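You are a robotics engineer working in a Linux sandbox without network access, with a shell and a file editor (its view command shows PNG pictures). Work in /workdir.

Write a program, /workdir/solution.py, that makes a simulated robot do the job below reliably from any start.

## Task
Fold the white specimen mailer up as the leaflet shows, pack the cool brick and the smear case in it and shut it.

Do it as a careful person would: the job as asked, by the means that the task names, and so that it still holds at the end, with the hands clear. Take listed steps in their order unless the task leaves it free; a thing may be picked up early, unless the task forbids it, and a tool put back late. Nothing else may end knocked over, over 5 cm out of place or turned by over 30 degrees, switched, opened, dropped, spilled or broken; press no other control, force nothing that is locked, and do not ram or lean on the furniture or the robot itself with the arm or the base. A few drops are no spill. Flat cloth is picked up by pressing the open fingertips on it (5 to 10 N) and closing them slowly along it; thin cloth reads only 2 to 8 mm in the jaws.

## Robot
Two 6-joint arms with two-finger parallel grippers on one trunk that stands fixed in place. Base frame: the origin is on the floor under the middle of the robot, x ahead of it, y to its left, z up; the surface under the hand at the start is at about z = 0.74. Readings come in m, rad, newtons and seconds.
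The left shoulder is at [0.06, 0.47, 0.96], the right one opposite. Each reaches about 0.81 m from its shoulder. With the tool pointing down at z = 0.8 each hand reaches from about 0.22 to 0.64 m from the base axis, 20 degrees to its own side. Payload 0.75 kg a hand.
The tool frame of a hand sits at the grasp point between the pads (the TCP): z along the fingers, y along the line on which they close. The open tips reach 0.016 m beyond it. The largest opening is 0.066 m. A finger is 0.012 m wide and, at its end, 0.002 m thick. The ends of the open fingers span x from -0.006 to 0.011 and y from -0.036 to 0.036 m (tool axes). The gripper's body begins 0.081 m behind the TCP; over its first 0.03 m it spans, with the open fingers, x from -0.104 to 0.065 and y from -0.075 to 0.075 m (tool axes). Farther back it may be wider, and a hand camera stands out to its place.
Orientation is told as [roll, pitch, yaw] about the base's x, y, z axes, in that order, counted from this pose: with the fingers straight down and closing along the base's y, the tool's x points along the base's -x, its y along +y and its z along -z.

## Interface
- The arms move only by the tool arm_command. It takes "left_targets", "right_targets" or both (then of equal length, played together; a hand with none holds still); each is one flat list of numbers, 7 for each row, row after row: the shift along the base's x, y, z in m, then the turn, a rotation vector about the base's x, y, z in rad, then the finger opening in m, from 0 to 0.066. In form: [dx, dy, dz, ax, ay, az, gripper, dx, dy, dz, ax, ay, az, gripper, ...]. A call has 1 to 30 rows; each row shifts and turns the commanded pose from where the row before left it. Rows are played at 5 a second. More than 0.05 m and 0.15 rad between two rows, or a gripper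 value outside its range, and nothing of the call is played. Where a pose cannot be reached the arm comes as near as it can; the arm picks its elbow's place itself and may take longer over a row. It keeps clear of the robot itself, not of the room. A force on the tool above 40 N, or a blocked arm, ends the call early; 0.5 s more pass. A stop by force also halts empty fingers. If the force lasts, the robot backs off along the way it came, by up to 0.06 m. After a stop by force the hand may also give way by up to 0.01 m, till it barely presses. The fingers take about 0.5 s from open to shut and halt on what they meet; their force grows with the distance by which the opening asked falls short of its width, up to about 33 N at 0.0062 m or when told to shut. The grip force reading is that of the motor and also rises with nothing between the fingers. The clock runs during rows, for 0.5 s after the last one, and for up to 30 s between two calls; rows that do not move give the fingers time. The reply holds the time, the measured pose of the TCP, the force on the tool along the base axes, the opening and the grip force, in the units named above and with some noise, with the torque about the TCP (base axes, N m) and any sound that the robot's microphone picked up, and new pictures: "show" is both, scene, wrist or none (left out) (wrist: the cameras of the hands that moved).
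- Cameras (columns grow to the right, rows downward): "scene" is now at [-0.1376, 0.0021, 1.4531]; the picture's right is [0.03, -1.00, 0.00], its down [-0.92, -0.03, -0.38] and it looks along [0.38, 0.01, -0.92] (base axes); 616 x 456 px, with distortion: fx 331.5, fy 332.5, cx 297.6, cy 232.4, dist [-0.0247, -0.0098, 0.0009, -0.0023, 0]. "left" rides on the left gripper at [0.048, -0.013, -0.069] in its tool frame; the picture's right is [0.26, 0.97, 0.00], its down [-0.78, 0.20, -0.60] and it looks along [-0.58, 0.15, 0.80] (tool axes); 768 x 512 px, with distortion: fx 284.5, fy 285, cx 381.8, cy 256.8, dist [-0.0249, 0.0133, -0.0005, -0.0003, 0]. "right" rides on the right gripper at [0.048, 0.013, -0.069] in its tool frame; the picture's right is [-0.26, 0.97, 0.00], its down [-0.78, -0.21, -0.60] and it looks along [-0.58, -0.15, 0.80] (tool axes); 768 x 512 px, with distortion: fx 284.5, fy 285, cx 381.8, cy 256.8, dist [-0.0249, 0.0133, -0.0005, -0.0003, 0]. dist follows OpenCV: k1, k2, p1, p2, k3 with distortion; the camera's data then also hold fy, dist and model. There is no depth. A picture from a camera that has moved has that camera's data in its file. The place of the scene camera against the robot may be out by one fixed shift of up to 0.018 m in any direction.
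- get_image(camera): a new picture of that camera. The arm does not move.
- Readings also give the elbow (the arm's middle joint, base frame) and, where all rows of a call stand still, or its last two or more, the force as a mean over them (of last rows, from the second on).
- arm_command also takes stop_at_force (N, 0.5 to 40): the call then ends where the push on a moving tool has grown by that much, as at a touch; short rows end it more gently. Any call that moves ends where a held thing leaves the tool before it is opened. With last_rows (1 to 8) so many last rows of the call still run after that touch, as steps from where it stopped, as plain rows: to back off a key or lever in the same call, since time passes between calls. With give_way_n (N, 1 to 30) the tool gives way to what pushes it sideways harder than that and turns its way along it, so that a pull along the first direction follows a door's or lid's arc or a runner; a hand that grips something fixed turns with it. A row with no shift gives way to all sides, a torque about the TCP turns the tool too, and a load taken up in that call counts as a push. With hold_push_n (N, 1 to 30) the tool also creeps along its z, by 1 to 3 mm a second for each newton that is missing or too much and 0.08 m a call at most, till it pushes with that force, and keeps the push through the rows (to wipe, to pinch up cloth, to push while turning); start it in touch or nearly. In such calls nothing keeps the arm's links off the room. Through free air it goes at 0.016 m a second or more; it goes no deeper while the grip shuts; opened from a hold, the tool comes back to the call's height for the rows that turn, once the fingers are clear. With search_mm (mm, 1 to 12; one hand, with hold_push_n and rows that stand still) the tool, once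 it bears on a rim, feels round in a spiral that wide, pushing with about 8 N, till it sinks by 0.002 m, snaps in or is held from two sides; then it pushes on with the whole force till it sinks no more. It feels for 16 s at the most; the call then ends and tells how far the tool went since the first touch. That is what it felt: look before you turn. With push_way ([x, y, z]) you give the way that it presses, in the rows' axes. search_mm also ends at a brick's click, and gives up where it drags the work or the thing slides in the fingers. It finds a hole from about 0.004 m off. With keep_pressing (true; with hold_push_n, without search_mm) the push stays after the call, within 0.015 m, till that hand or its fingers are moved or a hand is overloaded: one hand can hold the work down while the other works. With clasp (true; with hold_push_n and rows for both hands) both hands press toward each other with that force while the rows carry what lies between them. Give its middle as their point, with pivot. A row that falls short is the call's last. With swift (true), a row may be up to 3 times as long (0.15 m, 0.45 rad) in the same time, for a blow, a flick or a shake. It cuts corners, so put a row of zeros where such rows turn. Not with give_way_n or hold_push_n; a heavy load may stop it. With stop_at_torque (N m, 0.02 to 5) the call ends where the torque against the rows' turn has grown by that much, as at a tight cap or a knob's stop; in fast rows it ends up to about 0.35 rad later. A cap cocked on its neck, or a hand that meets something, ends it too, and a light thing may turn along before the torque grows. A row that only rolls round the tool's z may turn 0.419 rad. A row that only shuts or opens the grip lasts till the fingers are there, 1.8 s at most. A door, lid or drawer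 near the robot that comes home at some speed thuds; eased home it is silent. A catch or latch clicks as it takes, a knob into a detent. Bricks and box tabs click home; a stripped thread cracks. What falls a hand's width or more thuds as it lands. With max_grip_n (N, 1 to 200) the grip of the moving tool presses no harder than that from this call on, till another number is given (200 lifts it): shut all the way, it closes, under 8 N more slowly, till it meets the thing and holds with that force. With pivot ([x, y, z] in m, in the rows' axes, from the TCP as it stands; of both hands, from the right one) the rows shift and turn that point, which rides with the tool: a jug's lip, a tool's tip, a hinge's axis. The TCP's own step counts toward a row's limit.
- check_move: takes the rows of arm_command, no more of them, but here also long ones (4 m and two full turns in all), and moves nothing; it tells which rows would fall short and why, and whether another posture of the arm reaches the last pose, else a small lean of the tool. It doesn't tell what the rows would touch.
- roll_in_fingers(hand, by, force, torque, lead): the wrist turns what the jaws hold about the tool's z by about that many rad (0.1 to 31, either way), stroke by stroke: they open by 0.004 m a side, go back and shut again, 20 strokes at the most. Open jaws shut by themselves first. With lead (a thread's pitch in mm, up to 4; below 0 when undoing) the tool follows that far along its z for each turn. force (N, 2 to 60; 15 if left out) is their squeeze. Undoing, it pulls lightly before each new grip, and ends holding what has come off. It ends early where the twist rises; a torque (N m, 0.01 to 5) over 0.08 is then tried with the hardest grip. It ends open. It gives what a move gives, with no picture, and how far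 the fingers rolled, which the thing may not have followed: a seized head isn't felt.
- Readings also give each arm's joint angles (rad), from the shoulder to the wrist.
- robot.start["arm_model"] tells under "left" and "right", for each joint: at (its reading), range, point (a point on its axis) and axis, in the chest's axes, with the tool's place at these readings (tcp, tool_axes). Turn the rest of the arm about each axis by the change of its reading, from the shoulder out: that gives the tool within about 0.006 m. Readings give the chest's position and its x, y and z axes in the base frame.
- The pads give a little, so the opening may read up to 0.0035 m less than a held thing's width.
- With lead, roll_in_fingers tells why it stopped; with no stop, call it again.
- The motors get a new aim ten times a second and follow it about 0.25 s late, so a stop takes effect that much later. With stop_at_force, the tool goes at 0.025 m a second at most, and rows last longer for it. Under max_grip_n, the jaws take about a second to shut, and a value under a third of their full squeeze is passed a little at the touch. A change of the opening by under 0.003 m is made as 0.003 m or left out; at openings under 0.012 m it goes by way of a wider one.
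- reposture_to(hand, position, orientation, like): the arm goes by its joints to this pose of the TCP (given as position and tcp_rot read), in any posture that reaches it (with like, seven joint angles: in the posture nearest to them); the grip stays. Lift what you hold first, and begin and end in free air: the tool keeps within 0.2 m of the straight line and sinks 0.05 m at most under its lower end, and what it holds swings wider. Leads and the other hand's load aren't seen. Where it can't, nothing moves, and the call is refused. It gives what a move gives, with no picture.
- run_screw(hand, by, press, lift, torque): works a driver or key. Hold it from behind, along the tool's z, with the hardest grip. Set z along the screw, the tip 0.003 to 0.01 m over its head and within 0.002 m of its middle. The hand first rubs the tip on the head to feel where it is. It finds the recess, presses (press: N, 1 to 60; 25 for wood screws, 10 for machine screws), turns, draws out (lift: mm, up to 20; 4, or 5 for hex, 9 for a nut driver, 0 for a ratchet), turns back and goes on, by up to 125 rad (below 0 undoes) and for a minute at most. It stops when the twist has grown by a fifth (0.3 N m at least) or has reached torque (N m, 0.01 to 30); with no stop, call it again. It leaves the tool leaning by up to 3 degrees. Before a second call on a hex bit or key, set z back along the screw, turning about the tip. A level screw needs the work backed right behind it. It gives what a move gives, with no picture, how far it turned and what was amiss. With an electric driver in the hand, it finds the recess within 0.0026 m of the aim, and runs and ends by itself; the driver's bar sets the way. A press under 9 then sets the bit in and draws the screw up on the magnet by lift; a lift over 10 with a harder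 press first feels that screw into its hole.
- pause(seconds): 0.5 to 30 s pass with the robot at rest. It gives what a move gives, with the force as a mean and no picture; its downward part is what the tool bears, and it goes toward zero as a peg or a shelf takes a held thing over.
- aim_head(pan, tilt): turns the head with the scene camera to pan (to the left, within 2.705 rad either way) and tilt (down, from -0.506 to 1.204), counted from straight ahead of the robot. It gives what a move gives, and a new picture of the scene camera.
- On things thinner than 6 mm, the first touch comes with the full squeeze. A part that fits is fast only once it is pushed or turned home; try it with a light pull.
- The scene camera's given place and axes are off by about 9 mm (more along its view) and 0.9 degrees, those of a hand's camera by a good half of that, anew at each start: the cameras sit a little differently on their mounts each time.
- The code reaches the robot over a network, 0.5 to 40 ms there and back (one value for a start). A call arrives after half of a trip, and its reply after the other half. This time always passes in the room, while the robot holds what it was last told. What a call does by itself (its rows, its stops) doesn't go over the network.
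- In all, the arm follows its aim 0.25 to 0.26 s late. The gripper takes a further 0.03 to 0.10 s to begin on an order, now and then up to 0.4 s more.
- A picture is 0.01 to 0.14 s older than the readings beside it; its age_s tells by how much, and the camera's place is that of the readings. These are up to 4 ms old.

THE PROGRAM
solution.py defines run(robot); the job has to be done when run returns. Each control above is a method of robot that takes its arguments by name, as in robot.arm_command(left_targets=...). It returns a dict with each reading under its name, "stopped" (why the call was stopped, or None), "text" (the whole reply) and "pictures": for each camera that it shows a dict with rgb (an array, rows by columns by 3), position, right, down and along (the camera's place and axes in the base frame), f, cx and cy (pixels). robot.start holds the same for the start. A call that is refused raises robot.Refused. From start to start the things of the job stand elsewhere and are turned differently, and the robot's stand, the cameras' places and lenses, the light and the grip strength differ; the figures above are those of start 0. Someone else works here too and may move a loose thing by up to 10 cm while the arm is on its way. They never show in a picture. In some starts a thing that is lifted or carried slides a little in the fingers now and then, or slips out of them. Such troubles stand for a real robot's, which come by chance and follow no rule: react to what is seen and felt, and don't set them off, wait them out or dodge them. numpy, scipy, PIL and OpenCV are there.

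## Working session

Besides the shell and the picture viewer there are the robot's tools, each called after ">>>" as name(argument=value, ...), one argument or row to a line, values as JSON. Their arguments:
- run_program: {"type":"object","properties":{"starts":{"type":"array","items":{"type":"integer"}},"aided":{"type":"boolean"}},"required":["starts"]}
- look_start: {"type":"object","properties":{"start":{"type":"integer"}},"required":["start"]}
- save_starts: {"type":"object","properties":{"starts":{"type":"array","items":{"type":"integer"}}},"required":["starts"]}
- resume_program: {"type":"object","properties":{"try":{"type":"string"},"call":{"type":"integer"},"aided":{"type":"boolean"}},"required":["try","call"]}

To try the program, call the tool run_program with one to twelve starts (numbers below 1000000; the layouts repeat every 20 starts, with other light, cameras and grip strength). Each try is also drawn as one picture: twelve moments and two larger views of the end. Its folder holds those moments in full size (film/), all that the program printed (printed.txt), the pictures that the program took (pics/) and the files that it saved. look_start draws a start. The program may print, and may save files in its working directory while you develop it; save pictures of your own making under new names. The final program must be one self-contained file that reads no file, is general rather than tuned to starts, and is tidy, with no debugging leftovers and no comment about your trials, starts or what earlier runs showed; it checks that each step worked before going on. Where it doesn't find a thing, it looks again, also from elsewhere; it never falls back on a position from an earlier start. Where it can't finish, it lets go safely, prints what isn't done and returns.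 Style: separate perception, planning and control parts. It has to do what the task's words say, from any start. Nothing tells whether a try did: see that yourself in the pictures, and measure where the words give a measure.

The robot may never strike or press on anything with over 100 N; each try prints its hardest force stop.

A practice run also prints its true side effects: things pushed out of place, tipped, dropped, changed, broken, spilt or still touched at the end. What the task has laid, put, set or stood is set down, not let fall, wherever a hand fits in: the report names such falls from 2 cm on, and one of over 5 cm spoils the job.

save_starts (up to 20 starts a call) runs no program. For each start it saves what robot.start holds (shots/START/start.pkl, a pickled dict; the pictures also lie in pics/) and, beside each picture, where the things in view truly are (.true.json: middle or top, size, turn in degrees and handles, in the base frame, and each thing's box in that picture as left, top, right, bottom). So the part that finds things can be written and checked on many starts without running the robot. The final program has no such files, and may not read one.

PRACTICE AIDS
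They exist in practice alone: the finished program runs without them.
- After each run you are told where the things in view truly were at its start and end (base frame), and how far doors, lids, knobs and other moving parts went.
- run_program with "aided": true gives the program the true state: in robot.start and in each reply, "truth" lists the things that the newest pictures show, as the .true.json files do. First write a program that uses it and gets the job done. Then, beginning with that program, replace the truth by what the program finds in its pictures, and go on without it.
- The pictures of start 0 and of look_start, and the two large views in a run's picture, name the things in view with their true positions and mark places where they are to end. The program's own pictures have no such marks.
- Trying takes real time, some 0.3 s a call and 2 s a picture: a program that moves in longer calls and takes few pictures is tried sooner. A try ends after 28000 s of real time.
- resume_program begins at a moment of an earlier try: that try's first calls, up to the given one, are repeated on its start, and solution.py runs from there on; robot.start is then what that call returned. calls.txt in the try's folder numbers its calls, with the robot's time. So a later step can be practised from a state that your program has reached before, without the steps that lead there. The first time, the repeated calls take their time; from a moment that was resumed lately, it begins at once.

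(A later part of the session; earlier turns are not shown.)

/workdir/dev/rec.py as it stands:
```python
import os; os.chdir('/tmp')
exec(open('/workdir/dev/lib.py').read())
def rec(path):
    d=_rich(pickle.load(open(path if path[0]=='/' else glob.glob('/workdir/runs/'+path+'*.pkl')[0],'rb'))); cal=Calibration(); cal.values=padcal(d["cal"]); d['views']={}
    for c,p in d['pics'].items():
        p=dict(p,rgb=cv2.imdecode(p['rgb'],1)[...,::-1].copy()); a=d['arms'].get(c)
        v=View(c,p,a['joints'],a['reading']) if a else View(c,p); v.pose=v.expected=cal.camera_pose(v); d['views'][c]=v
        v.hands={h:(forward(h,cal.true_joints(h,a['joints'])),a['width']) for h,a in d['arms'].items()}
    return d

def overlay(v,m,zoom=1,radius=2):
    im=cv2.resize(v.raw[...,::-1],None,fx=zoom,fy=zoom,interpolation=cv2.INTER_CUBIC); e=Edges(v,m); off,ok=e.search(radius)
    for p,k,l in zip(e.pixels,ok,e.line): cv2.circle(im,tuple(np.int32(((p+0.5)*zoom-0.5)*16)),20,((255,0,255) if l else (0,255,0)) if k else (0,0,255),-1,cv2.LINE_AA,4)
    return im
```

>>> run_program(
  starts=[400,401,402,403,404,405,406,407,408,409],
)

```text
start 400: the program ran to its end; ended at 1444 s after 597 calls; force stops 0; side effects: none; picture: runs/113_start400/film.png
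truly, at the start (base frame, m): white specimen mailer middle [0.3, -0.054, 0.741], turned -112.0 degrees; cool brick middle [0.323, 0.256, 0.748], turned 3.0 degrees; white specimen mailer inside top [0.304, -0.055, 0.743], turned -112.0 degrees; smear case middle [0.269, -0.364, 0.748], turned 124.0 degrees; white specimen mailer left outer wall middle [0.347, 0.065, 0.741], turned to -0.0 degrees (shut 90.0, open 0.0); white specimen mailer left wall top middle [0.359, 0.095, 0.741], turned to 0.0 degrees (shut 90.0, open 0.0); white specimen mailer left inner wall middle [0.371, 0.125, 0.741], turned to 0.0 degrees (shut 90.0, open 0.0); white specimen mailer left back ear middle [0.423, 0.027, 0.741], turned to 0.0 degrees (shut 90.0, open 0.0); white specimen mailer left front ear middle [0.266, 0.089, 0.741], turned to -0.0 degrees (shut 90.0, open 0.0); white specimen mailer back wall middle [0.38, -0.085, 0.741], turned to -0.0 degrees (shut 90.0, open 0.0); white specimen mailer front wall middle [0.221, -0.022, 0.741], turned to 0.0 degrees (shut 90.0, open 0.0); white specimen mailer left lid wing middle [0.499, -0.016, 0.741], turned to 0.0 degrees (shut 90.0, open 0.0); white specimen mailer right back ear middle [0.334, -0.196, 0.741], turned to 0.0 degrees (shut 90.0, open 0.0); white specimen mailer right outer wall middle [0.253, -0.172, 0.741], turned to -0.0 degrees (shut 90.0, open 0.0); white specimen mailer lid middle [0.458, -0.116, 0.741], turned to -0.0 degrees (shut 90.0, open 0.0); white specimen mailer right wall top middle [0.241, -0.202, 0.741], turned to 0.0 degrees (shut 90.0, open 0.0)
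truly, at the end (base frame, m): white specimen mailer middle [0.391, -0.013, 0.741], turned -92.0 degrees; white specimen mailer right wall top middle [0.388, -0.108, 0.799], turned to 91.3 degrees (shut 90.0, open 0.0); white specimen mailer left wall top middle [0.393, 0.082, 0.799], turned to 91.8 degrees (shut 90.0, open 0.0); white specimen mailer right outer wall middle [0.388, -0.111, 0.771], turned to 89.5 degrees (shut 90.0, open 0.0); white specimen mailer right inner wall middle [0.388, -0.104, 0.771], turned to 88.0 degrees (shut 90.0, open 0.0); white specimen mailer right lid wing middle [0.389, -0.099, 0.776], turned to 91.0 degrees (shut 90.0, open 0.0); white specimen mailer left front ear middle [0.361, 0.083, 0.769], turned to 89.5 degrees (shut 90.0, open 0.0); white specimen mailer left outer wall middle [0.393, 0.086, 0.771], turned to 89.5 degrees (shut 90.0, open 0.0); white specimen mailer left inner wall middle [0.393, 0.079, 0.771], turned to 87.5 degrees (shut 90.0, open 0.0); white specimen mailer left lid wing middle [0.393, 0.073, 0.776], turned to 92.9 degrees (shut 90.0, open 0.0)
truly, parts that move: white specimen mailer left outer wall turns from 90 (shut) to 0 (open) degrees: -0 at the start, -4.3 to 90.5 on the way, 89.5 at the end; white specimen mailer left wall top turns from 90 (shut) to 0 (open) degrees: 0 at the start, -0.4 to 99.8 on the way, 91.8 at the end; white specimen mailer left inner wall turns from 90 (shut) to 0 (open) degrees: 0 at the start, 0 to 108.6 on the way, 87.5 at the end; white specimen mailer left back ear turns from 90 (shut) to 0 (open) degrees: 0 at the start, -51.2 to 150.5 on the way, 89.5 at the end; white specimen mailer left front ear turns from 90 (shut) to 0 (open) degrees: -0 at the start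, -27.8 to 151.1 on the way, 89.5 at the end; white specimen mailer back wall turns from 90 (shut) to 0 (open) degrees: -0 at the start, -0 to 91.3 on the way, 91.1 at the end; white specimen mailer front wall turns from 90 (shut) to 0 (open) degrees: 0 at the start, 0 to 148.4 on the way, 89.3 at the end; white specimen mailer left lid wing turns from 90 (shut) to 0 (open) degrees: 0 at the start, -0.1 to 158 on the way, 92.9 at the end
The mailer is folded, packed and shut.

start 401: the program ran to its end; ended at 1529 s after 629 calls; force stops 1, the hardest at 40 N; side effects: none; picture: runs/113_start401/film.png
truly, at the start (base frame, m): white specimen mailer middle [0.3, 0.05, 0.741], turned -122.0 degrees; cool brick middle [0.316, 0.365, 0.748], turned -10.0 degrees; white specimen mailer inside top [0.304, 0.048, 0.743], turned -122.0 degrees; smear case middle [0.269, -0.205, 0.748], turned 66.0 degrees; white specimen mailer right back ear middle [0.307, -0.096, 0.741], turned to 0.0 degrees (shut 90.0, open 0.0); white specimen mailer right lid wing middle [0.386, -0.133, 0.741], turned to 0.0 degrees (shut 90.0, open 0.0); white specimen mailer back wall middle [0.373, 0.004, 0.741], turned to -0.0 degrees (shut 90.0, open 0.0); white specimen mailer lid middle [0.443, -0.041, 0.741], turned to -0.0 degrees (shut 90.0, open 0.0); white specimen mailer right outer wall middle [0.232, -0.058, 0.741], turned to -0.0 degrees (shut 90.0, open 0.0); white specimen mailer right wall top middle [0.215, -0.085, 0.741], turned to 0.0 degrees (shut 90.0, open 0.0); white specimen mailer right inner wall middle [0.198, -0.112, 0.741], turned to 0.0 degrees (shut 90.0, open 0.0); white specimen mailer tuck flap middle [0.511, -0.084, 0.741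], turned to -0.0 degrees (shut 90.0, open 0.0); white specimen mailer left lid wing middle [0.502, 0.05, 0.741], turned to 0.0 degrees (shut 90.0, open 0.0); white specimen mailer left back ear middle [0.436, 0.106, 0.741], turned to 0.0 degrees (shut 90.0, open 0.0); white specimen mailer front wall middle [0.228, 0.096, 0.741], turned to 0.0 degrees (shut 90.0, open 0.0); white specimen mailer left wall top middle [0.386, 0.185, 0.741], turned to 0.0 degrees (shut 90.0, open 0.0)
truly, at the end (base frame, m): white specimen mailer middle [0.39, 0.001, 0.741], turned -90.0 degrees; white specimen mailer right wall top middle [0.39, -0.094, 0.799], turned to 91.7 degrees (shut 90.0, open 0.0); white specimen mailer left wall top middle [0.391, 0.096, 0.799], turned to 92.3 degrees (shut 90.0, open 0.0); white specimen mailer left front ear middle [0.359, 0.096, 0.77], turned to 89.5 degrees (shut 90.0, open 0.0); white specimen mailer right outer wall middle [0.39, -0.098, 0.771], turned to 89.5 degrees (shut 90.0, open 0.0); white specimen mailer left outer wall middle [0.391, 0.1, 0.771], turned to 89.5 degrees (shut 90.0, open 0.0); white specimen mailer right inner wall middle [0.39, -0.09, 0.771], turned to 87.6 degrees (shut 90.0, open 0.0); white specimen mailer right lid wing middle [0.39, -0.085, 0.776], turned to 92.4 degrees (shut 90.0, open 0.0); white specimen mailer left inner wall middle [0.391, 0.092, 0.771], turned to 87.0 degrees (shut 90.0, open 0.0); white specimen mailer left lid wing middle [0.391, 0.087, 0.776], turned to 91.8 degrees (shut 90.0, open 0.0)
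truly, parts that move: white specimen mailer right back ear turns from 90 (shut) to 0 (open) degrees: 0 at the start, -61.4 to 153.2 on the way, 89.5 at the end; white specimen mailer right lid wing turns from 90 (shut) to 0 (open) degrees: 0 at the start, -5.7 to 159 on the way, 92.4 at the end; white specimen mailer back wall turns from 90 (shut) to 0 (open) degrees: -0 at the start, -0 to 91.3 on the way, 91.3 at the end; white specimen mailer lid turns from 90 (shut) to 0 (open) degrees: -0 at the start, -52.5 to 91.2 on the way, 91.1 at the end; white specimen mailer right outer wall turns from 90 (shut) to 0 (open) degrees: -0 at the start, -0 to 90.5 on the way, 89.5 at the end; white specimen mailer right wall top turns from 90 (shut) to 0 (open) degrees: 0 at the start, 0 to 98.2 on the way, 91.7 at the end; white specimen mailer right inner wall turns from 90 (shut) to 0 (open) degrees: 0 at the start, 0 to 110 on the way, 87.6 at the end; white specimen mailer tuck flap turns from 90 (shut) to 0 (open) degrees: -0 at the start, -0 to 115.4 on the way, 88.4 at the end
The mailer is folded, packed and shut.

start 402: the program ran to its end; ended at 1476 s after 607 calls; force stops 0; side effects: none; picture: runs/113_start402/film.png
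truly, at the start (base frame, m): white specimen mailer middle [0.336, -0.038, 0.741], turned -115.0 degrees; cool brick middle [0.499, 0.292, 0.748], turned -20.0 degrees; white specimen mailer inside top [0.339, -0.04, 0.743], turned -115.0 degrees; smear case middle [0.372, -0.388, 0.748], turned -65.0 degrees; white specimen mailer right back ear middle [0.361, -0.183, 0.741], turned to 0.0 degrees (shut 90.0, open 0.0); white specimen mailer right lid wing middle [0.444, -0.209, 0.741], turned to 0.0 degrees (shut 90.0, open 0.0); white specimen mailer right outer wall middle [0.282, -0.154, 0.741], turned to -0.0 degrees (shut 90.0, open 0.0); white specimen mailer right wall top middle [0.268, -0.183, 0.741], turned to 0.0 degrees (shut 90.0, open 0.0); white specimen mailer right inner wall middle [0.255, -0.212, 0.741], turned to 0.0 degrees (shut 90.0, open 0.0); white specimen mailer back wall middle [0.413, -0.075, 0.741], turned to -0.0 degrees (shut 90.0, open 0.0); white specimen mailer lid middle [0.489, -0.11, 0.741], turned to -0.0 degrees (shut 90.0, open 0.0); white specimen mailer right front ear middle [0.209, -0.112, 0.741], turned to -0.0 degrees (shut 90.0, open 0.0); white specimen mailer tuck flap middle [0.562, -0.144, 0.741], turned to -0.0 degrees (shut 90.0, open 0.0); white specimen mailer left front ear middle [0.31, 0.106, 0.741], turned to -0.0 degrees (shut 90.0, open 0.0); white specimen mailer front wall middle [0.258, -0.002, 0.741], turned to 0.0 degrees (shut 90.0, open 0.0); white specimen mailer left outer wall middle [0.389, 0.077, 0.741], turned to -0.0 degrees (shut 90.0, open 0.0)
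truly, at the end (base frame, m): white specimen mailer middle [0.397, -0.003, 0.741], turned -88.0 degrees; white specimen mailer right wall top middle [0.4, -0.099, 0.799], turned to 91.8 degrees (shut 90.0, open 0.0); white specimen mailer left wall top middle [0.393, 0.092, 0.799], turned to 91.2 degrees (shut 90.0, open 0.0); white specimen mailer right outer wall middle [0.4, -0.102, 0.771], turned to 89.5 degrees (shut 90.0, open 0.0); white specimen mailer right inner wall middle [0.399, -0.095, 0.771], turned to 87.5 degrees (shut 90.0, open 0.0); white specimen mailer right lid wing middle [0.399, -0.09, 0.776], turned to 91.9 degrees (shut 90.0, open 0.0); white specimen mailer left front ear middle [0.361, 0.091, 0.77], turned to 89.5 degrees (shut 90.0, open 0.0); white specimen mailer left outer wall middle [0.393, 0.095, 0.771], turned to 89.5 degrees (shut 90.0, open 0.0); white specimen mailer left inner wall middle [0.394, 0.088, 0.771], turned to 88.1 degrees (shut 90.0, open 0.0); white specimen mailer left lid wing middle [0.394, 0.083, 0.776], turned to 92.2 degrees (shut 90.0, open 0.0)
truly, parts that move: white specimen mailer right back ear turns from 90 (shut) to 0 (open) degrees: 0 at the start, -60.2 to 154.9 on the way, 89.5 at the end; white specimen mailer right lid wing turns from 90 (shut) to 0 (open) degrees: 0 at the start, -3.2 to 155.9 on the way, 91.9 at the end; white specimen mailer right outer wall turns from 90 (shut) to 0 (open) degrees: -0 at the start, -0 to 90.5 on the way, 89.5 at the end; white specimen mailer right wall top turns from 90 (shut) to 0 (open) degrees: 0 at the start, 0 to 98.7 on the way, 91.8 at the end; white specimen mailer right inner wall turns from 90 (shut) to 0 (open) degrees: 0 at the start, 0 to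 109.8 on the way, 87.5 at the end; white specimen mailer back wall turns from 90 (shut) to 0 (open) degrees: -0 at the start, -0 to 91.3 on the way, 91.3 at the end; white specimen mailer lid turns from 90 (shut) to 0 (open) degrees: -0 at the start, -37.7 to 91.1 on the way, 91.1 at the end; white specimen mailer right front ear turns from 90 (shut) to 0 (open) degrees: -0 at the start, -26 to 150.3 on the way, 89.5 at the end
The mailer is folded, packed and shut.

start 403: the program ran to its end; ended at 1582 s after 654 calls; force stops 0; side effects: none; picture: runs/113_start403/film.png
truly, at the start (base frame, m): white specimen mailer middle [0.325, -0.107, 0.741], turned -93.0 degrees; cool brick middle [0.267, 0.186, 0.748], turned -101.0 degrees; white specimen mailer inside top [0.329, -0.107, 0.743], turned -93.0 degrees; smear case middle [0.313, -0.568, 0.748], turned 140.0 degrees; white specimen mailer left outer wall middle [0.333, 0.02, 0.741], turned to -0.0 degrees (shut 90.0, open 0.0); white specimen mailer left front ear middle [0.248, 0.017, 0.741], turned to -0.0 degrees (shut 90.0, open 0.0); white specimen mailer left wall top middle [0.335, 0.052, 0.741], turned to 0.0 degrees (shut 90.0, open 0.0); white specimen mailer left inner wall middle [0.337, 0.084, 0.741], turned to 0.0 degrees (shut 90.0, open 0.0); white specimen mailer front wall middle [0.24, -0.102, 0.741], turned to 0.0 degrees (shut 90.0, open 0.0); white specimen mailer left back ear middle [0.416, 0.007, 0.741], turned to 0.0 degrees (shut 90.0, open 0.0); white specimen mailer back wall middle [0.411, -0.112, 0.741], turned to -0.0 degrees (shut 90.0, open 0.0); white specimen mailer right inner wall middle [0.313, -0.299, 0.741], turned to 0.0 degrees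 (shut 90.0, open 0.0); white specimen mailer left lid wing middle [0.502, -0.01, 0.741], turned to 0.0 degrees (shut 90.0, open 0.0); white specimen mailer right wall top middle [0.315, -0.267, 0.741], turned to 0.0 degrees (shut 90.0, open 0.0); white specimen mailer right front ear middle [0.234, -0.222, 0.741], turned to -0.0 degrees (shut 90.0, open 0.0); white specimen mailer right outer wall middle [0.317, -0.235, 0.741], turned to -0.0 degrees (shut 90.0, open 0.0)
truly, at the end (base frame, m): white specimen mailer middle [0.393, -0.01, 0.741], turned -91.0 degrees; white specimen mailer right wall top middle [0.39, -0.105, 0.8], turned to 89.8 degrees (shut 90.0, open 0.0); white specimen mailer left wall top middle [0.395, 0.086, 0.799], turned to 90.9 degrees (shut 90.0, open 0.0); white specimen mailer right outer wall middle [0.39, -0.108, 0.771], turned to 89.5 degrees (shut 90.0, open 0.0); white specimen mailer left front ear middle [0.363, 0.086, 0.769], turned to 89.5 degrees (shut 90.0, open 0.0); white specimen mailer left outer wall middle [0.395, 0.089, 0.771], turned to 89.5 degrees (shut 90.0, open 0.0); white specimen mailer right inner wall middle [0.391, -0.101, 0.771], turned to 89.5 degrees (shut 90.0, open 0.0); white specimen mailer right lid wing middle [0.391, -0.097, 0.776], turned to 89.8 degrees (shut 90.0, open 0.0); white specimen mailer left inner wall middle [0.395, 0.082, 0.771], turned to 88.4 degrees (shut 90.0, open 0.0); white specimen mailer left lid wing middle [0.396, 0.076, 0.776], turned to 92.5 degrees (shut 90.0, open 0.0)
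truly, parts that move: white specimen mailer left outer wall turns from 90 (shut) to 0 (open) degrees: -0 at the start, -2.3 to 90.5 on the way, 89.5 at the end; white specimen mailer left front ear turns from 90 (shut) to 0 (open) degrees: -0 at the start, -25.8 to 152.3 on the way, 89.5 at the end; white specimen mailer left wall top turns from 90 (shut) to 0 (open) degrees: 0 at the start, -0.4 to 98.6 on the way, 90.9 at the end; white specimen mailer left inner wall turns from 90 (shut) to 0 (open) degrees: 0 at the start, 0 to 110.8 on the way, 88.4 at the end; white specimen mailer front wall turns from 90 (shut) to 0 (open) degrees: 0 at the start, 0 to 147.8 on the way, 89.3 at the end; white specimen mailer left back ear turns from 90 (shut) to 0 (open) degrees: 0 at the start, -68.2 to 156 on the way, 89.5 at the end; white specimen mailer back wall turns from 90 (shut) to 0 (open) degrees: -0 at the start, -0 to 91.3 on the way, 91.1 at the end; white specimen mailer right inner wall turns from 90 (shut) to 0 (open) degrees: 0 at the start, -0.1 to 108.8 on the way, 89.5 at the end
The mailer is folded, packed and shut.

start 404: the program ran to its end; ended at 1477 s after 596 calls; force stops 0; side effects: none; picture: runs/113_start404/film.png
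truly, at the start (base frame, m): white specimen mailer middle [0.327, 0.024, 0.741], turned -105.0 degrees; cool brick middle [0.434, 0.419, 0.748], turned -84.0 degrees; white specimen mailer inside top [0.33, 0.023, 0.743], turned -105.0 degrees; smear case middle [0.369, -0.388, 0.748], turned 101.0 degrees; white specimen mailer left outer wall middle [0.361, 0.147, 0.741], turned to -0.0 degrees (shut 90.0, open 0.0); white specimen mailer left wall top middle [0.369, 0.178, 0.741], turned to 0.0 degrees (shut 90.0, open 0.0); white specimen mailer left front ear middle [0.277, 0.162, 0.741], turned to -0.0 degrees (shut 90.0, open 0.0); white specimen mailer left inner wall middle [0.378, 0.209, 0.741], turned to 0.0 degrees (shut 90.0, open 0.0); white specimen mailer left back ear middle [0.44, 0.117, 0.741], turned to 0.0 degrees (shut 90.0, open 0.0); white specimen mailer front wall middle [0.244, 0.047, 0.741], turned to 0.0 degrees (shut 90.0, open 0.0); white specimen mailer back wall middle [0.409, 0.001, 0.741], turned to -0.0 degrees (shut 90.0, open 0.0); white specimen mailer left lid wing middle [0.52, 0.083, 0.741], turned to 0.0 degrees (shut 90.0, open 0.0); white specimen mailer right outer wall middle [0.293, -0.099, 0.741], turned to -0.0 degrees (shut 90.0, open 0.0); white specimen mailer right wall top middle [0.284, -0.13, 0.741], turned to 0.0 degrees (shut 90.0, open 0.0); white specimen mailer lid middle [0.49, -0.021, 0.741], turned to -0.0 degrees (shut 90.0, open 0.0); white specimen mailer right front ear middle [0.213, -0.069, 0.741], turned to -0.0 degrees (shut 90.0, open 0.0)
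truly, at the end (base frame, m): white specimen mailer middle [0.393, -0.006, 0.741], turned -91.0 degrees; white specimen mailer right wall top middle [0.391, -0.101, 0.799], turned to 91.7 degrees (shut 90.0, open 0.0); white specimen mailer left wall top middle [0.395, 0.089, 0.799], turned to 92.4 degrees (shut 90.0, open 0.0); white specimen mailer right outer wall middle [0.391, -0.105, 0.771], turned to 89.5 degrees (shut 90.0, open 0.0); white specimen mailer left front ear middle [0.364, 0.09, 0.77], turned to 89.5 degrees (shut 90.0, open 0.0); white specimen mailer right inner wall middle [0.391, -0.097, 0.771], turned to 87.6 degrees (shut 90.0, open 0.0); white specimen mailer right lid wing middle [0.392, -0.092, 0.776], turned to 92.4 degrees (shut 90.0, open 0.0); white specimen mailer left outer wall middle [0.396, 0.092, 0.771], turned to 89.5 degrees (shut 90.0, open 0.0); white specimen mailer left inner wall middle [0.395, 0.085, 0.771], turned to 86.9 degrees (shut 90.0, open 0.0); white specimen mailer left lid wing middle [0.396, 0.08, 0.776], turned to 93.2 degrees (shut 90.0, open 0.0)
truly, parts that move: white specimen mailer left outer wall turns from 90 (shut) to 0 (open) degrees: -0 at the start, -2.6 to 90.5 on the way, 89.5 at the end; white specimen mailer left wall top turns from 90 (shut) to 0 (open) degrees: 0 at the start, -0.3 to 99.8 on the way, 92.4 at the end; white specimen mailer left front ear turns from 90 (shut) to 0 (open) degrees: -0 at the start, -28.9 to 151.1 on the way, 89.5 at the end; white specimen mailer left inner wall turns from 90 (shut) to 0 (open) degrees: 0 at the start, 0 to 99.1 on the way, 86.9 at the end; white specimen mailer left back ear turns from 90 (shut) to 0 (open) degrees: 0 at the start, -71.6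 to 152.9 on the way, 89.5 at the end; white specimen mailer front wall turns from 90 (shut) to 0 (open) degrees: 0 at the start, 0 to 149.1 on the way, 89.2 at the end; white specimen mailer back wall turns from 90 (shut) to 0 (open) degrees: -0 at the start, -0 to 91.3 on the way, 91.2 at the end; white specimen mailer left lid wing turns from 90 (shut) to 0 (open) degrees: 0 at the start, -0.1 to 158 on the way, 93.2 at the end
The mailer is folded, packed and shut.

start 405: the program ran to its end; ended at 1468 s after 611 calls; force stops 0; side effects: none; picture: runs/113_start405/film.png
truly, at the start (base frame, m): white specimen mailer middle [0.326, -0.029, 0.741], turned -74.0 degrees; cool brick middle [0.347, 0.246, 0.748], turned -126.0 degrees; white specimen mailer inside top [0.33, -0.028, 0.743], turned -74.0 degrees; smear case middle [0.437, -0.31, 0.748], turned 123.0 degrees; white specimen mailer right wall top middle [0.37, -0.183, 0.741], turned to 0.0 degrees (shut 90.0, open 0.0); white specimen mailer right outer wall middle [0.361, -0.152, 0.741], turned to -0.0 degrees (shut 90.0, open 0.0); white specimen mailer right inner wall middle [0.379, -0.213, 0.741], turned to 0.0 degrees (shut 90.0, open 0.0); white specimen mailer right back ear middle [0.44, -0.121, 0.741], turned to 0.0 degrees (shut 90.0, open 0.0); white specimen mailer right front ear middle [0.278, -0.168, 0.741], turned to -0.0 degrees (shut 90.0, open 0.0); white specimen mailer right lid wing middle [0.52, -0.086, 0.741], turned to 0.0 degrees (shut 90.0, open 0.0); white specimen mailer back wall middle [0.408, -0.005, 0.741], turned to -0.0 degrees (shut 90.0, open 0.0); white specimen mailer left outer wall middle [0.29, 0.093, 0.741], turned to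 -0.0 degrees (shut 90.0, open 0.0); white specimen mailer front wall middle [0.244, -0.053, 0.741], turned to 0.0 degrees (shut 90.0, open 0.0); white specimen mailer left wall top middle [0.281, 0.124, 0.741], turned to 0.0 degrees (shut 90.0, open 0.0); white specimen mailer left inner wall middle [0.272, 0.155, 0.741], turned to 0.0 degrees (shut 90.0, open 0.0); white specimen mailer left front ear middle [0.211, 0.062, 0.741], turned to -0.0 degrees (shut 90.0, open 0.0)
truly, at the end (base frame, m): white specimen mailer middle [0.396, -0.003, 0.741], turned -91.0 degrees; white specimen mailer right wall top middle [0.395, -0.098, 0.799], turned to 91.0 degrees (shut 90.0, open 0.0); white specimen mailer left wall top middle [0.397, 0.093, 0.799], turned to 92.3 degrees (shut 90.0, open 0.0); white specimen mailer left front ear middle [0.365, 0.093, 0.77], turned to 89.5 degrees (shut 90.0, open 0.0); white specimen mailer right outer wall middle [0.395, -0.101, 0.771], turned to 89.5 degrees (shut 90.0, open 0.0); white specimen mailer left outer wall middle [0.397, 0.096, 0.771], turned to 89.5 degrees (shut 90.0, open 0.0); white specimen mailer right inner wall middle [0.395, -0.094, 0.771], turned to 88.3 degrees (shut 90.0, open 0.0); white specimen mailer right lid wing middle [0.395, -0.089, 0.776], turned to 92.6 degrees (shut 90.0, open 0.0); white specimen mailer left inner wall middle [0.397, 0.089, 0.771], turned to 87.0 degrees (shut 90.0, open 0.0); white specimen mailer left lid wing middle [0.397, 0.084, 0.776], turned to 92.3 degrees (shut 90.0, open 0.0)
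truly, parts that move: white specimen mailer right wall top turns from 90 (shut) to 0 (open) degrees: 0 at the start, 0 to 99.7 on the way, 91 at the end; white specimen mailer right outer wall turns from 90 (shut) to 0 (open) degrees: -0 at the start, -0 to 90.5 on the way, 89.5 at the end; white specimen mailer right inner wall turns from 90 (shut) to 0 (open) degrees: 0 at the start, 0 to 109.9 on the way, 88.3 at the end; white specimen mailer right back ear turns from 90 (shut) to 0 (open) degrees: 0 at the start, -63 to 153.7 on the way, 89.5 at the end; white specimen mailer right front ear turns from 90 (shut) to 0 (open) degrees: -0 at the start, -32 to 153.8 on the way, 89.6 at the end; white specimen mailer right lid wing turns from 90 (shut) to 0 (open) degrees: 0 at the start, -3.8 to 157.4 on the way, 92.6 at the end; white specimen mailer back wall turns from 90 (shut) to 0 (open) degrees: -0 at the start, -0 to 91.3 on the way, 91.3 at the end; white specimen mailer left outer wall turns from 90 (shut) to 0 (open) degrees: -0 at the start, -2.9 to 90.5 on the way, 89.5 at the end
The mailer is folded, packed and shut.

start 406: the program ran to its end; ended at 1414 s after 589 calls; force stops 1, the hardest at 40 N; side effects: none; picture: runs/113_start406/film.png
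truly, at the start (base frame, m): white specimen mailer middle [0.35, 0.063, 0.741], turned -106.0 degrees; cool brick middle [0.367, 0.44, 0.748], turned -18.0 degrees; white specimen mailer inside top [0.354, 0.062, 0.743], turned -106.0 degrees; smear case middle [0.342, -0.222, 0.748], turned 19.0 degrees; white specimen mailer left front ear middle [0.302, 0.201, 0.741], turned to -0.0 degrees (shut 90.0, open 0.0); white specimen mailer right outer wall middle [0.315, -0.06, 0.741], turned to -0.0 degrees (shut 90.0, open 0.0); white specimen mailer left wall top middle [0.394, 0.217, 0.741], turned to 0.0 degrees (shut 90.0, open 0.0); white specimen mailer left inner wall middle [0.403, 0.247, 0.741], turned to 0.0 degrees (shut 90.0, open 0.0); white specimen mailer right back ear middle [0.398, -0.075, 0.741], turned to 0.0 degrees (shut 90.0, open 0.0); white specimen mailer left outer wall middle [0.385, 0.186, 0.741], turned to -0.0 degrees (shut 90.0, open 0.0); white specimen mailer right wall top middle [0.307, -0.091, 0.741], turned to 0.0 degrees (shut 90.0, open 0.0); white specimen mailer right inner wall middle [0.298, -0.121, 0.741], turned to 0.0 degrees (shut 90.0, open 0.0); white specimen mailer right front ear middle [0.237, -0.029, 0.741], turned to -0.0 degrees (shut 90.0, open 0.0); white specimen mailer back wall middle [0.433, 0.04, 0.741], turned to -0.0 degrees (shut 90.0, open 0.0); white specimen mailer right lid wing middle [0.485, -0.088, 0.741], turned to 0.0 degrees (shut 90.0, open 0.0); white specimen mailer left back ear middle [0.464, 0.155, 0.741], turned to 0.0 degrees (shut 90.0, open 0.0)
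truly, at the end (base frame, m): white specimen mailer middle [0.392, -0.001, 0.741], turned -90.0 degrees; white specimen mailer right wall top middle [0.393, -0.096, 0.799], turned to 92.1 degrees (shut 90.0, open 0.0); white specimen mailer left wall top middle [0.391, 0.095, 0.799], turned to 91.9 degrees (shut 90.0, open 0.0); white specimen mailer right outer wall middle [0.393, -0.099, 0.771], turned to 89.5 degrees (shut 90.0, open 0.0); white specimen mailer left front ear middle [0.359, 0.094, 0.77], turned to 89.5 degrees (shut 90.0, open 0.0); white specimen mailer right inner wall middle [0.393, -0.092, 0.771], turned to 87.2 degrees (shut 90.0, open 0.0); white specimen mailer right lid wing middle [0.393, -0.087, 0.776], turned to 92.0 degrees (shut 90.0, open 0.0); white specimen mailer left outer wall middle [0.391, 0.098, 0.771], turned to 89.5 degrees (shut 90.0, open 0.0); white specimen mailer left inner wall middle [0.391, 0.091, 0.771], turned to 87.4 degrees (shut 90.0, open 0.0); white specimen mailer left lid wing middle [0.392, 0.085, 0.776], turned to 92.9 degrees (shut 90.0, open 0.0)
truly, parts that move: white specimen mailer left front ear turns from 90 (shut) to 0 (open) degrees: -0 at the start, -28.1 to 151 on the way, 89.5 at the end; white specimen mailer right outer wall turns from 90 (shut) to 0 (open) degrees: -0 at the start, -0 to 90.5 on the way, 89.5 at the end; white specimen mailer left wall top turns from 90 (shut) to 0 (open) degrees: 0 at the start, -0.4 to 100.6 on the way, 91.9 at the end; white specimen mailer left inner wall turns from 90 (shut) to 0 (open) degrees: 0 at the start, 0 to 99.2 on the way, 87.4 at the end; white specimen mailer right back ear turns from 90 (shut) to 0 (open) degrees: 0 at the start, -64.7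 to 154.6 on the way, 89.5 at the end; white specimen mailer left outer wall turns from 90 (shut) to 0 (open) degrees: -0 at the start, -4.8 to 90.5 on the way, 89.5 at the end; white specimen mailer right wall top turns from 90 (shut) to 0 (open) degrees: 0 at the start, 0 to 100 on the way, 92.1 at the end; white specimen mailer right inner wall turns from 90 (shut) to 0 (open) degrees: 0 at the start, 0 to 109.6 on the way, 87.2 at the end
The mailer is folded, packed and shut.

start 407: the program ran to its end; ended at 1447 s after 602 calls; force stops 0; side effects: none; picture: runs/113_start407/film.png
truly, at the start (base frame, m): white specimen mailer middle [0.318, -0.129, 0.741], turned -88.0 degrees; cool brick middle [0.271, 0.16, 0.748], turned 122.0 degrees; white specimen mailer inside top [0.322, -0.129, 0.743], turned -88.0 degrees; smear case middle [0.465, -0.397, 0.748], turned 137.0 degrees; white specimen mailer right inner wall middle [0.323, -0.321, 0.741], turned to 0.0 degrees (shut 90.0, open 0.0); white specimen mailer right wall top middle [0.322, -0.289, 0.741], turned to 0.0 degrees (shut 90.0, open 0.0); white specimen mailer right back ear middle [0.405, -0.247, 0.741], turned to 0.0 degrees (shut 90.0, open 0.0); white specimen mailer right outer wall middle [0.321, -0.257, 0.741], turned to -0.0 degrees (shut 90.0, open 0.0); white specimen mailer right lid wing middle [0.491, -0.233, 0.741], turned to 0.0 degrees (shut 90.0, open 0.0); white specimen mailer right front ear middle [0.237, -0.252, 0.741], turned to -0.0 degrees (shut 90.0, open 0.0); white specimen mailer left wall top middle [0.313, 0.03, 0.741], turned to 0.0 degrees (shut 90.0, open 0.0); white specimen mailer left outer wall middle [0.314, -0.002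, 0.741], turned to -0.0 degrees (shut 90.0, open 0.0); white specimen mailer left inner wall middle [0.312, 0.062, 0.741], turned to 0.0 degrees (shut 90.0, open 0.0); white specimen mailer left front ear middle [0.23, -0.012, 0.741], turned to -0.0 degrees (shut 90.0, open 0.0); white specimen mailer back wall middle [0.403, -0.127, 0.741], turned to -0.0 degrees (shut 90.0, open 0.0); white specimen mailer left back ear middle [0.398, -0.007, 0.741], turned to 0.0 degrees (shut 90.0, open 0.0)
truly, at the end (base frame, m): white specimen mailer middle [0.391, -0.002, 0.741], turned -89.0 degrees; white specimen mailer left wall top middle [0.389, 0.093, 0.799], turned to 92.9 degrees (shut 90.0, open 0.0); white specimen mailer right wall top middle [0.392, -0.098, 0.799], turned to 92.0 degrees (shut 90.0, open 0.0); white specimen mailer left front ear middle [0.357, 0.092, 0.77], turned to 89.5 degrees (shut 90.0, open 0.0); white specimen mailer left outer wall middle [0.389, 0.096, 0.771], turned to 89.5 degrees (shut 90.0, open 0.0); white specimen mailer right outer wall middle [0.393, -0.101, 0.771], turned to 89.5 degrees (shut 90.0, open 0.0); white specimen mailer left inner wall middle [0.389, 0.089, 0.771], turned to 86.4 degrees (shut 90.0, open 0.0); white specimen mailer left lid wing middle [0.389, 0.084, 0.776], turned to 92.5 degrees (shut 90.0, open 0.0); white specimen mailer right inner wall middle [0.392, -0.094, 0.771], turned to 87.3 degrees (shut 90.0, open 0.0); white specimen mailer right lid wing middle [0.393, -0.088, 0.776], turned to 93.6 degrees (shut 90.0, open 0.0)
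truly, parts that move: white specimen mailer right inner wall turns from 90 (shut) to 0 (open) degrees: 0 at the start, 0 to 109 on the way, 87.3 at the end; white specimen mailer right wall top turns from 90 (shut) to 0 (open) degrees: 0 at the start, 0 to 99.5 on the way, 92 at the end; white specimen mailer right back ear turns from 90 (shut) to 0 (open) degrees: 0 at the start, -68.7 to 153.4 on the way, 89.5 at the end; white specimen mailer right outer wall turns from 90 (shut) to 0 (open) degrees: -0 at the start, -0 to 90.5 on the way, 89.5 at the end; white specimen mailer right lid wing turns from 90 (shut) to 0 (open) degrees: 0 at the start, -5.5 to 159 on the way, 93.6 at the end; white specimen mailer right front ear turns from 90 (shut) to 0 (open) degrees: -0 at the start, -27.8 to 153.7 on the way, 89.5 at the end; white specimen mailer left wall top turns from 90 (shut) to 0 (open) degrees: 0 at the start, -0.4 to 99.3 on the way, 92.9 at the end; white specimen mailer left outer wall turns from 90 (shut) to 0 (open) degrees: -0 at the start, -4.3 to 90.4 on the way, 89.5 at the end
The mailer is folded, packed and shut.

start 408: the program ran to its end; ended at 1656 s after 701 calls; force stops 0; side effects: none; picture: runs/113_start408/film.png
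truly, at the start (base frame, m): white specimen mailer middle [0.27, -0.028, 0.741], turned -74.0 degrees; cool brick middle [0.23, 0.35, 0.748], turned -82.0 degrees; white specimen mailer inside top [0.274, -0.026, 0.743], turned -74.0 degrees; smear case middle [0.459, -0.21, 0.748], turned -139.0 degrees; white specimen mailer left lid wing middle [0.403, 0.124, 0.741], turned to 0.0 degrees (shut 90.0, open 0.0); white specimen mailer left back ear middle [0.317, 0.111, 0.741], turned to 0.0 degrees (shut 90.0, open 0.0); white specimen mailer right outer wall middle [0.305, -0.15, 0.741], turned to -0.0 degrees (shut 90.0, open 0.0); white specimen mailer right back ear middle [0.384, -0.119, 0.741], turned to 0.0 degrees (shut 90.0, open 0.0); white specimen mailer right wall top middle [0.314, -0.181, 0.741], turned to 0.0 degrees (shut 90.0, open 0.0); white specimen mailer right inner wall middle [0.323, -0.212, 0.741], turned to 0.0 degrees (shut 90.0, open 0.0); white specimen mailer right front ear middle [0.222, -0.166, 0.741], turned to -0.0 degrees (shut 90.0, open 0.0); white specimen mailer tuck flap middle [0.51, 0.041, 0.741], turned to -0.0 degrees (shut 90.0, open 0.0); white specimen mailer back wall middle [0.352, -0.004, 0.741], turned to -0.0 degrees (shut 90.0, open 0.0); white specimen mailer lid middle [0.433, 0.019, 0.741], turned to -0.0 degrees (shut 90.0, open 0.0); white specimen mailer left inner wall middle [0.217, 0.157, 0.741], turned to 0.0 degrees (shut 90.0, open 0.0); white specimen mailer right lid wing middle [0.463, -0.085, 0.741], turned to 0.0 degrees (shut 90.0, open 0.0)
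truly, at the end (base frame, m): white specimen mailer middle [0.396, -0.007, 0.741], turned -91.0 degrees; white specimen mailer right wall top middle [0.395, -0.102, 0.799], turned to 91.9 degrees (shut 90.0, open 0.0); white specimen mailer left wall top middle [0.397, 0.088, 0.799], turned to 91.8 degrees (shut 90.0, open 0.0); white specimen mailer right outer wall middle [0.395, -0.106, 0.771], turned to 89.5 degrees (shut 90.0, open 0.0); white specimen mailer left front ear middle [0.365, 0.088, 0.769], turned to 89.5 degrees (shut 90.0, open 0.0); white specimen mailer right inner wall middle [0.395, -0.099, 0.771], turned to 87.4 degrees (shut 90.0, open 0.0); white specimen mailer left outer wall middle [0.397, 0.091, 0.771], turned to 89.5 degrees (shut 90.0, open 0.0); white specimen mailer right lid wing middle [0.396, -0.093, 0.776], turned to 93.4 degrees (shut 90.0, open 0.0); white specimen mailer left inner wall middle [0.397, 0.084, 0.771], turned to 87.5 degrees (shut 90.0, open 0.0); white specimen mailer left lid wing middle [0.397, 0.079, 0.776], turned to 93.3 degrees (shut 90.0, open 0.0)
truly, parts that move: white specimen mailer left lid wing turns from 90 (shut) to 0 (open) degrees: 0 at the start, -0.1 to 158.2 on the way, 93.3 at the end; white specimen mailer left back ear turns from 90 (shut) to 0 (open) degrees: 0 at the start, -35.5 to 151.7 on the way, 89.5 at the end; white specimen mailer right outer wall turns from 90 (shut) to 0 (open) degrees: -0 at the start, -0 to 90.5 on the way, 89.5 at the end; white specimen mailer right back ear turns from 90 (shut) to 0 (open) degrees: 0 at the start, -35.5 to 150.5 on the way, 89.5 at the end; white specimen mailer right wall top turns from 90 (shut) to 0 (open) degrees: 0 at the start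, 0 to 98.4 on the way, 91.9 at the end; white specimen mailer right inner wall turns from 90 (shut) to 0 (open) degrees: 0 at the start, -0.9 to 109.7 on the way, 87.4 at the end; white specimen mailer right front ear turns from 90 (shut) to 0 (open) degrees: -0 at the start, -27.8 to 153.4 on the way, 89.5 at the end; white specimen mailer tuck flap turns from 90 (shut) to 0 (open) degrees: -0 at the start, -0.4 to 116.2 on the way, 88.1 at the end
Not done: could not shut the lid, nor what comes after it.

start 409: the program ran to its end; ended at 1440 s after 604 calls; force stops 0; side effects: none; picture: runs/113_start409/film.png
truly, at the start (base frame, m): white specimen mailer middle [0.309, 0.097, 0.741], turned -86.0 degrees; cool brick middle [0.395, 0.396, 0.748], turned 88.0 degrees; white specimen mailer inside top [0.313, 0.097, 0.743], turned -86.0 degrees; smear case middle [0.449, -0.25, 0.748], turned -138.0 degrees; white specimen mailer left back ear middle [0.385, 0.222, 0.741], turned to 0.0 degrees (shut 90.0, open 0.0); white specimen mailer left wall top middle [0.298, 0.257, 0.741], turned to 0.0 degrees (shut 90.0, open 0.0); white specimen mailer left outer wall middle [0.301, 0.224, 0.741], turned to -0.0 degrees (shut 90.0, open 0.0); white specimen mailer left lid wing middle [0.472, 0.217, 0.741], turned to 0.0 degrees (shut 90.0, open 0.0); white specimen mailer left inner wall middle [0.296, 0.288, 0.741], turned to 0.0 degrees (shut 90.0, open 0.0); white specimen mailer right outer wall middle [0.318, -0.03, 0.741], turned to -0.0 degrees (shut 90.0, open 0.0); white specimen mailer right wall top middle [0.32, -0.062, 0.741], turned to 0.0 degrees (shut 90.0, open 0.0); white specimen mailer right front ear middle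 [0.234, -0.028, 0.741], turned to -0.0 degrees (shut 90.0, open 0.0); white specimen mailer right inner wall middle [0.323, -0.094, 0.741], turned to 0.0 degrees (shut 90.0, open 0.0); white specimen mailer back wall middle [0.395, 0.103, 0.741], turned to -0.0 degrees (shut 90.0, open 0.0); white specimen mailer right back ear middle [0.402, -0.017, 0.741], turned to 0.0 degrees (shut 90.0, open 0.0); white specimen mailer lid middle [0.478, 0.109, 0.741], turned to -0.0 degrees (shut 90.0, open 0.0)
truly, at the end (base frame, m): white specimen mailer middle [0.398, -0.005, 0.741], turned -91.0 degrees; white specimen mailer right wall top middle [0.395, -0.1, 0.799], turned to 91.8 degrees (shut 90.0, open 0.0); white specimen mailer left wall top middle [0.4, 0.091, 0.799], turned to 91.2 degrees (shut 90.0, open 0.0); white specimen mailer right outer wall middle [0.395, -0.103, 0.771], turned to 89.5 degrees (shut 90.0, open 0.0); white specimen mailer left front ear middle [0.368, 0.091, 0.77], turned to 89.5 degrees (shut 90.0, open 0.0); white specimen mailer left outer wall middle [0.4, 0.094, 0.771], turned to 89.5 degrees (shut 90.0, open 0.0); white specimen mailer right inner wall middle [0.395, -0.096, 0.771], turned to 87.5 degrees (shut 90.0, open 0.0); white specimen mailer right lid wing middle [0.396, -0.09, 0.776], turned to 93.7 degrees (shut 90.0, open 0.0); white specimen mailer left inner wall middle [0.4, 0.087, 0.771], turned to 88.1 degrees (shut 90.0, open 0.0); white specimen mailer left lid wing middle [0.4, 0.081, 0.776], turned to 93.0 degrees (shut 90.0, open 0.0)
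truly, parts that move: white specimen mailer left back ear turns from 90 (shut) to 0 (open) degrees: 0 at the start, -46.8 to 153.8 on the way, 89.5 at the end; white specimen mailer left wall top turns from 90 (shut) to 0 (open) degrees: 0 at the start, -0.4 to 99.2 on the way, 91.2 at the end; white specimen mailer left outer wall turns from 90 (shut) to 0 (open) degrees: -0 at the start, -1.9 to 90.5 on the way, 89.5 at the end; white specimen mailer left lid wing turns from 90 (shut) to 0 (open) degrees: 0 at the start, 0 to 158 on the way, 93 at the end; white specimen mailer left inner wall turns from 90 (shut) to 0 (open) degrees: 0 at the start, 0 to 107.3 on the way, 88.1 at the end; white specimen mailer right outer wall turns from 90 (shut) to 0 (open) degrees: -0 at the start, -0 to 90.5 on the way, 89.5 at the end; white specimen mailer right wall top turns from 90 (shut) to 0 (open) degrees: 0 at the start, 0 to 99.3 on the way, 91.8 at the end; white specimen mailer right front ear turns from 90 (shut) to 0 (open) degrees: -0 at the start, -27.2 to 152.9 on the way, 89.5 at the end
The mailer is folded, packed and shut.
```

View /workdir/runs/113_start408/film.png

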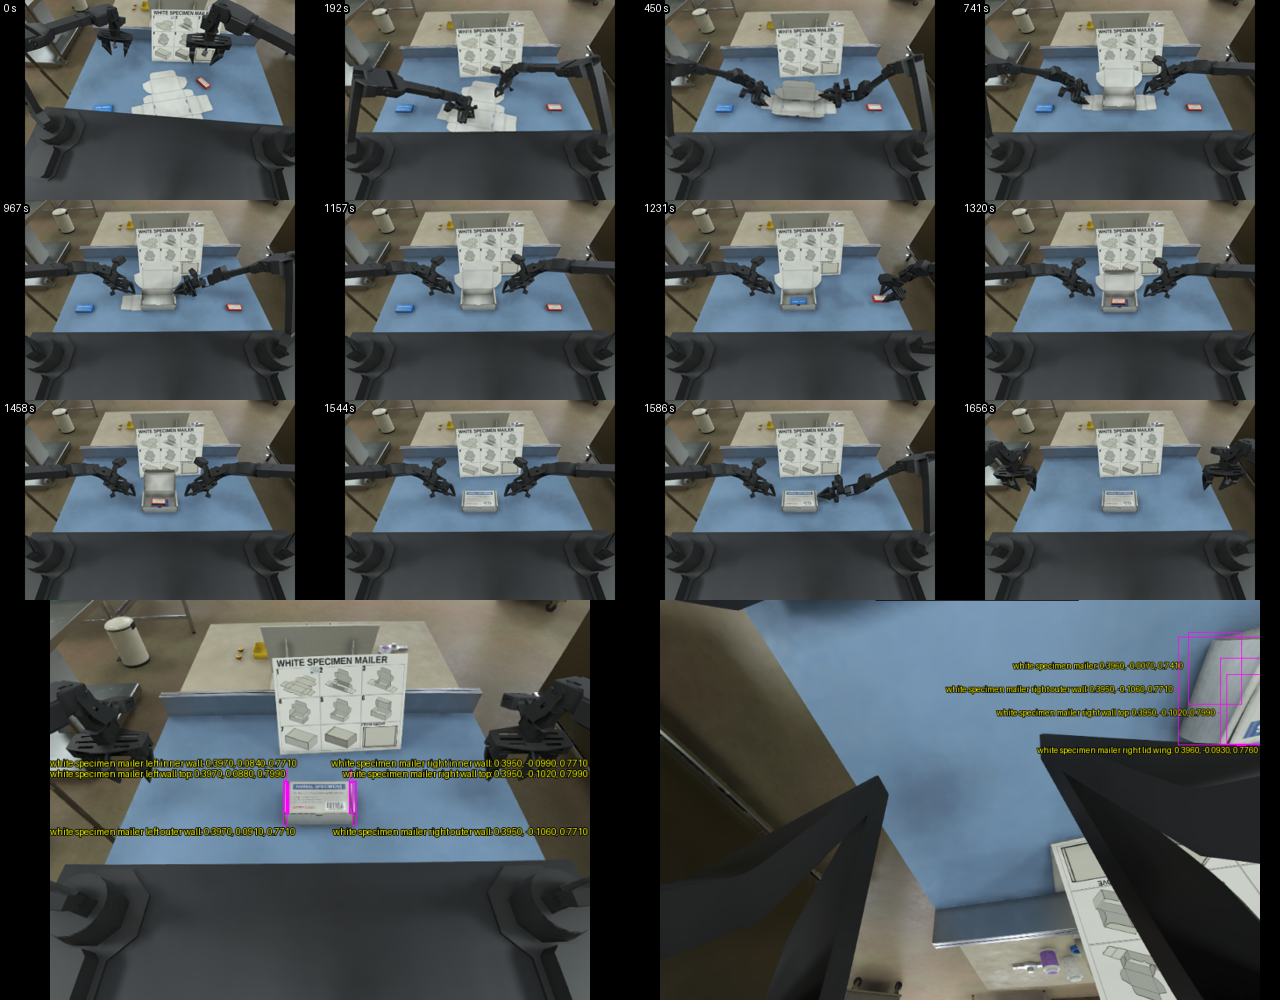

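```bash
cd /workdir; cp solution.py snaps/solution_113.py; ls runs/113_start408 runs/113_start408/pics | tail -40; tail -130 runs/113_start408/calls.txt | cut -c1-150 | grep -n "get_image"; cat dev/vt.py
```

```text
652_scene.json
652_scene.png
671_scene.json
671_scene.png
672_left.json
672_left.png
673_right.json
673_right.png
675_scene.json
675_scene.png
688_scene.json
688_scene.png
689_left.json
689_left.png
690_right.json
690_right.png
692_scene.json
692_scene.png
706_scene.json
706_scene.png
707_left.json
707_left.png
708_right.json
708_right.png
710_scene.json
710_scene.png
723_scene.json
723_scene.png
724_left.json
724_left.png
725_right.json
725_right.png
727_scene.json
727_scene.png
740_scene.json
740_scene.png
741_left.json
741_left.png
742_right.json
742_right.png
7:578 1389.9 s get_image
8:579 1389.9 s get_image
9:580 1390.0 s get_image
11:582 1395.7 s get_image
34:605 1458.4 s get_image
35:606 1458.4 s get_image
36:607 1458.5 s get_image
38:609 1464.0 s get_image
57:628 1510.2 s get_image
58:629 1510.2 s get_image
59:630 1510.2 s get_image
61:632 1517.6 s get_image
74:645 1543.6 s get_image
75:646 1543.7 s get_image
76:647 1543.7 s get_image
78:649 1551.2 s get_image
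92:663 1578.5 s get_image
93:664 1578.5 s get_image
94:665 1578.6 s get_image
96:667 1586.0 s get_image
109:680 1612.4 s get_image
110:681 1612.4 s get_image
111:682 1612.5 s get_image
113:684 1620.0 s get_image
126:697 1646.2 s get_image
127:698 1646.3 s get_image
128:699 1646.3 s get_image
"""python3 dev/vt.py 'glob' [draw]: test the tracker on recorded measurements"""
import sys,time
exec(open('/workdir/dev/rec.py').read())
rows=[]
for f in sorted(glob.glob('/workdir/runs/'+sys.argv[1]+'*.pkl')):
    d=rec(f); V=[d['views'][c] for c in ('scene','left','right') if c in d['views']]; t=time.time()
    C=[c for c in d['creases'] if not c.endswith('top')]; m0=Mailer(d['prior']['pose'],d['prior']['angles'])
    m,cert=track_mailer(V,shape_guesses(m0,d.get('before') or {**m0.angles,'lid':-30,'tuck':63}),C)
    print(f[14:-4],((m.pose.p-d['B'].p)[:2]*1000).round(1),np.degrees(yaw_of(m.pose)-yaw_of(d['B'])).round(1),*[f"{short(c)}={m.angles[c]:.0f}"+(f"({m.angles[c]-d['A'][c]:+.1f})" if c in d['A'] else '') for c in C],'|',round(cert,2),*[round(Edges(v,m).share_found(),2) for v in V],f'{time.time()-t:.1f}s') if d['B'] else print(f[14:-4],(m.pose.p*1000).round(),*[f"{short(c)}={m.angles[c]:.0f}" for c in C],round(cert,2))
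    if len(sys.argv)>2: rows.append(np.hstack([overlay(V[0],m,3)[3*125:3*125+512,3*200:3*400]]+[overlay(v,m)[::-1,::-1] for v in V[1:]]))
if rows: cv2.imwrite('/tmp/a.png',cv2.resize(np.vstack(rows[:4]),None,fx=0.8,fy=0.8,interpolation=cv2.INTER_AREA))
```

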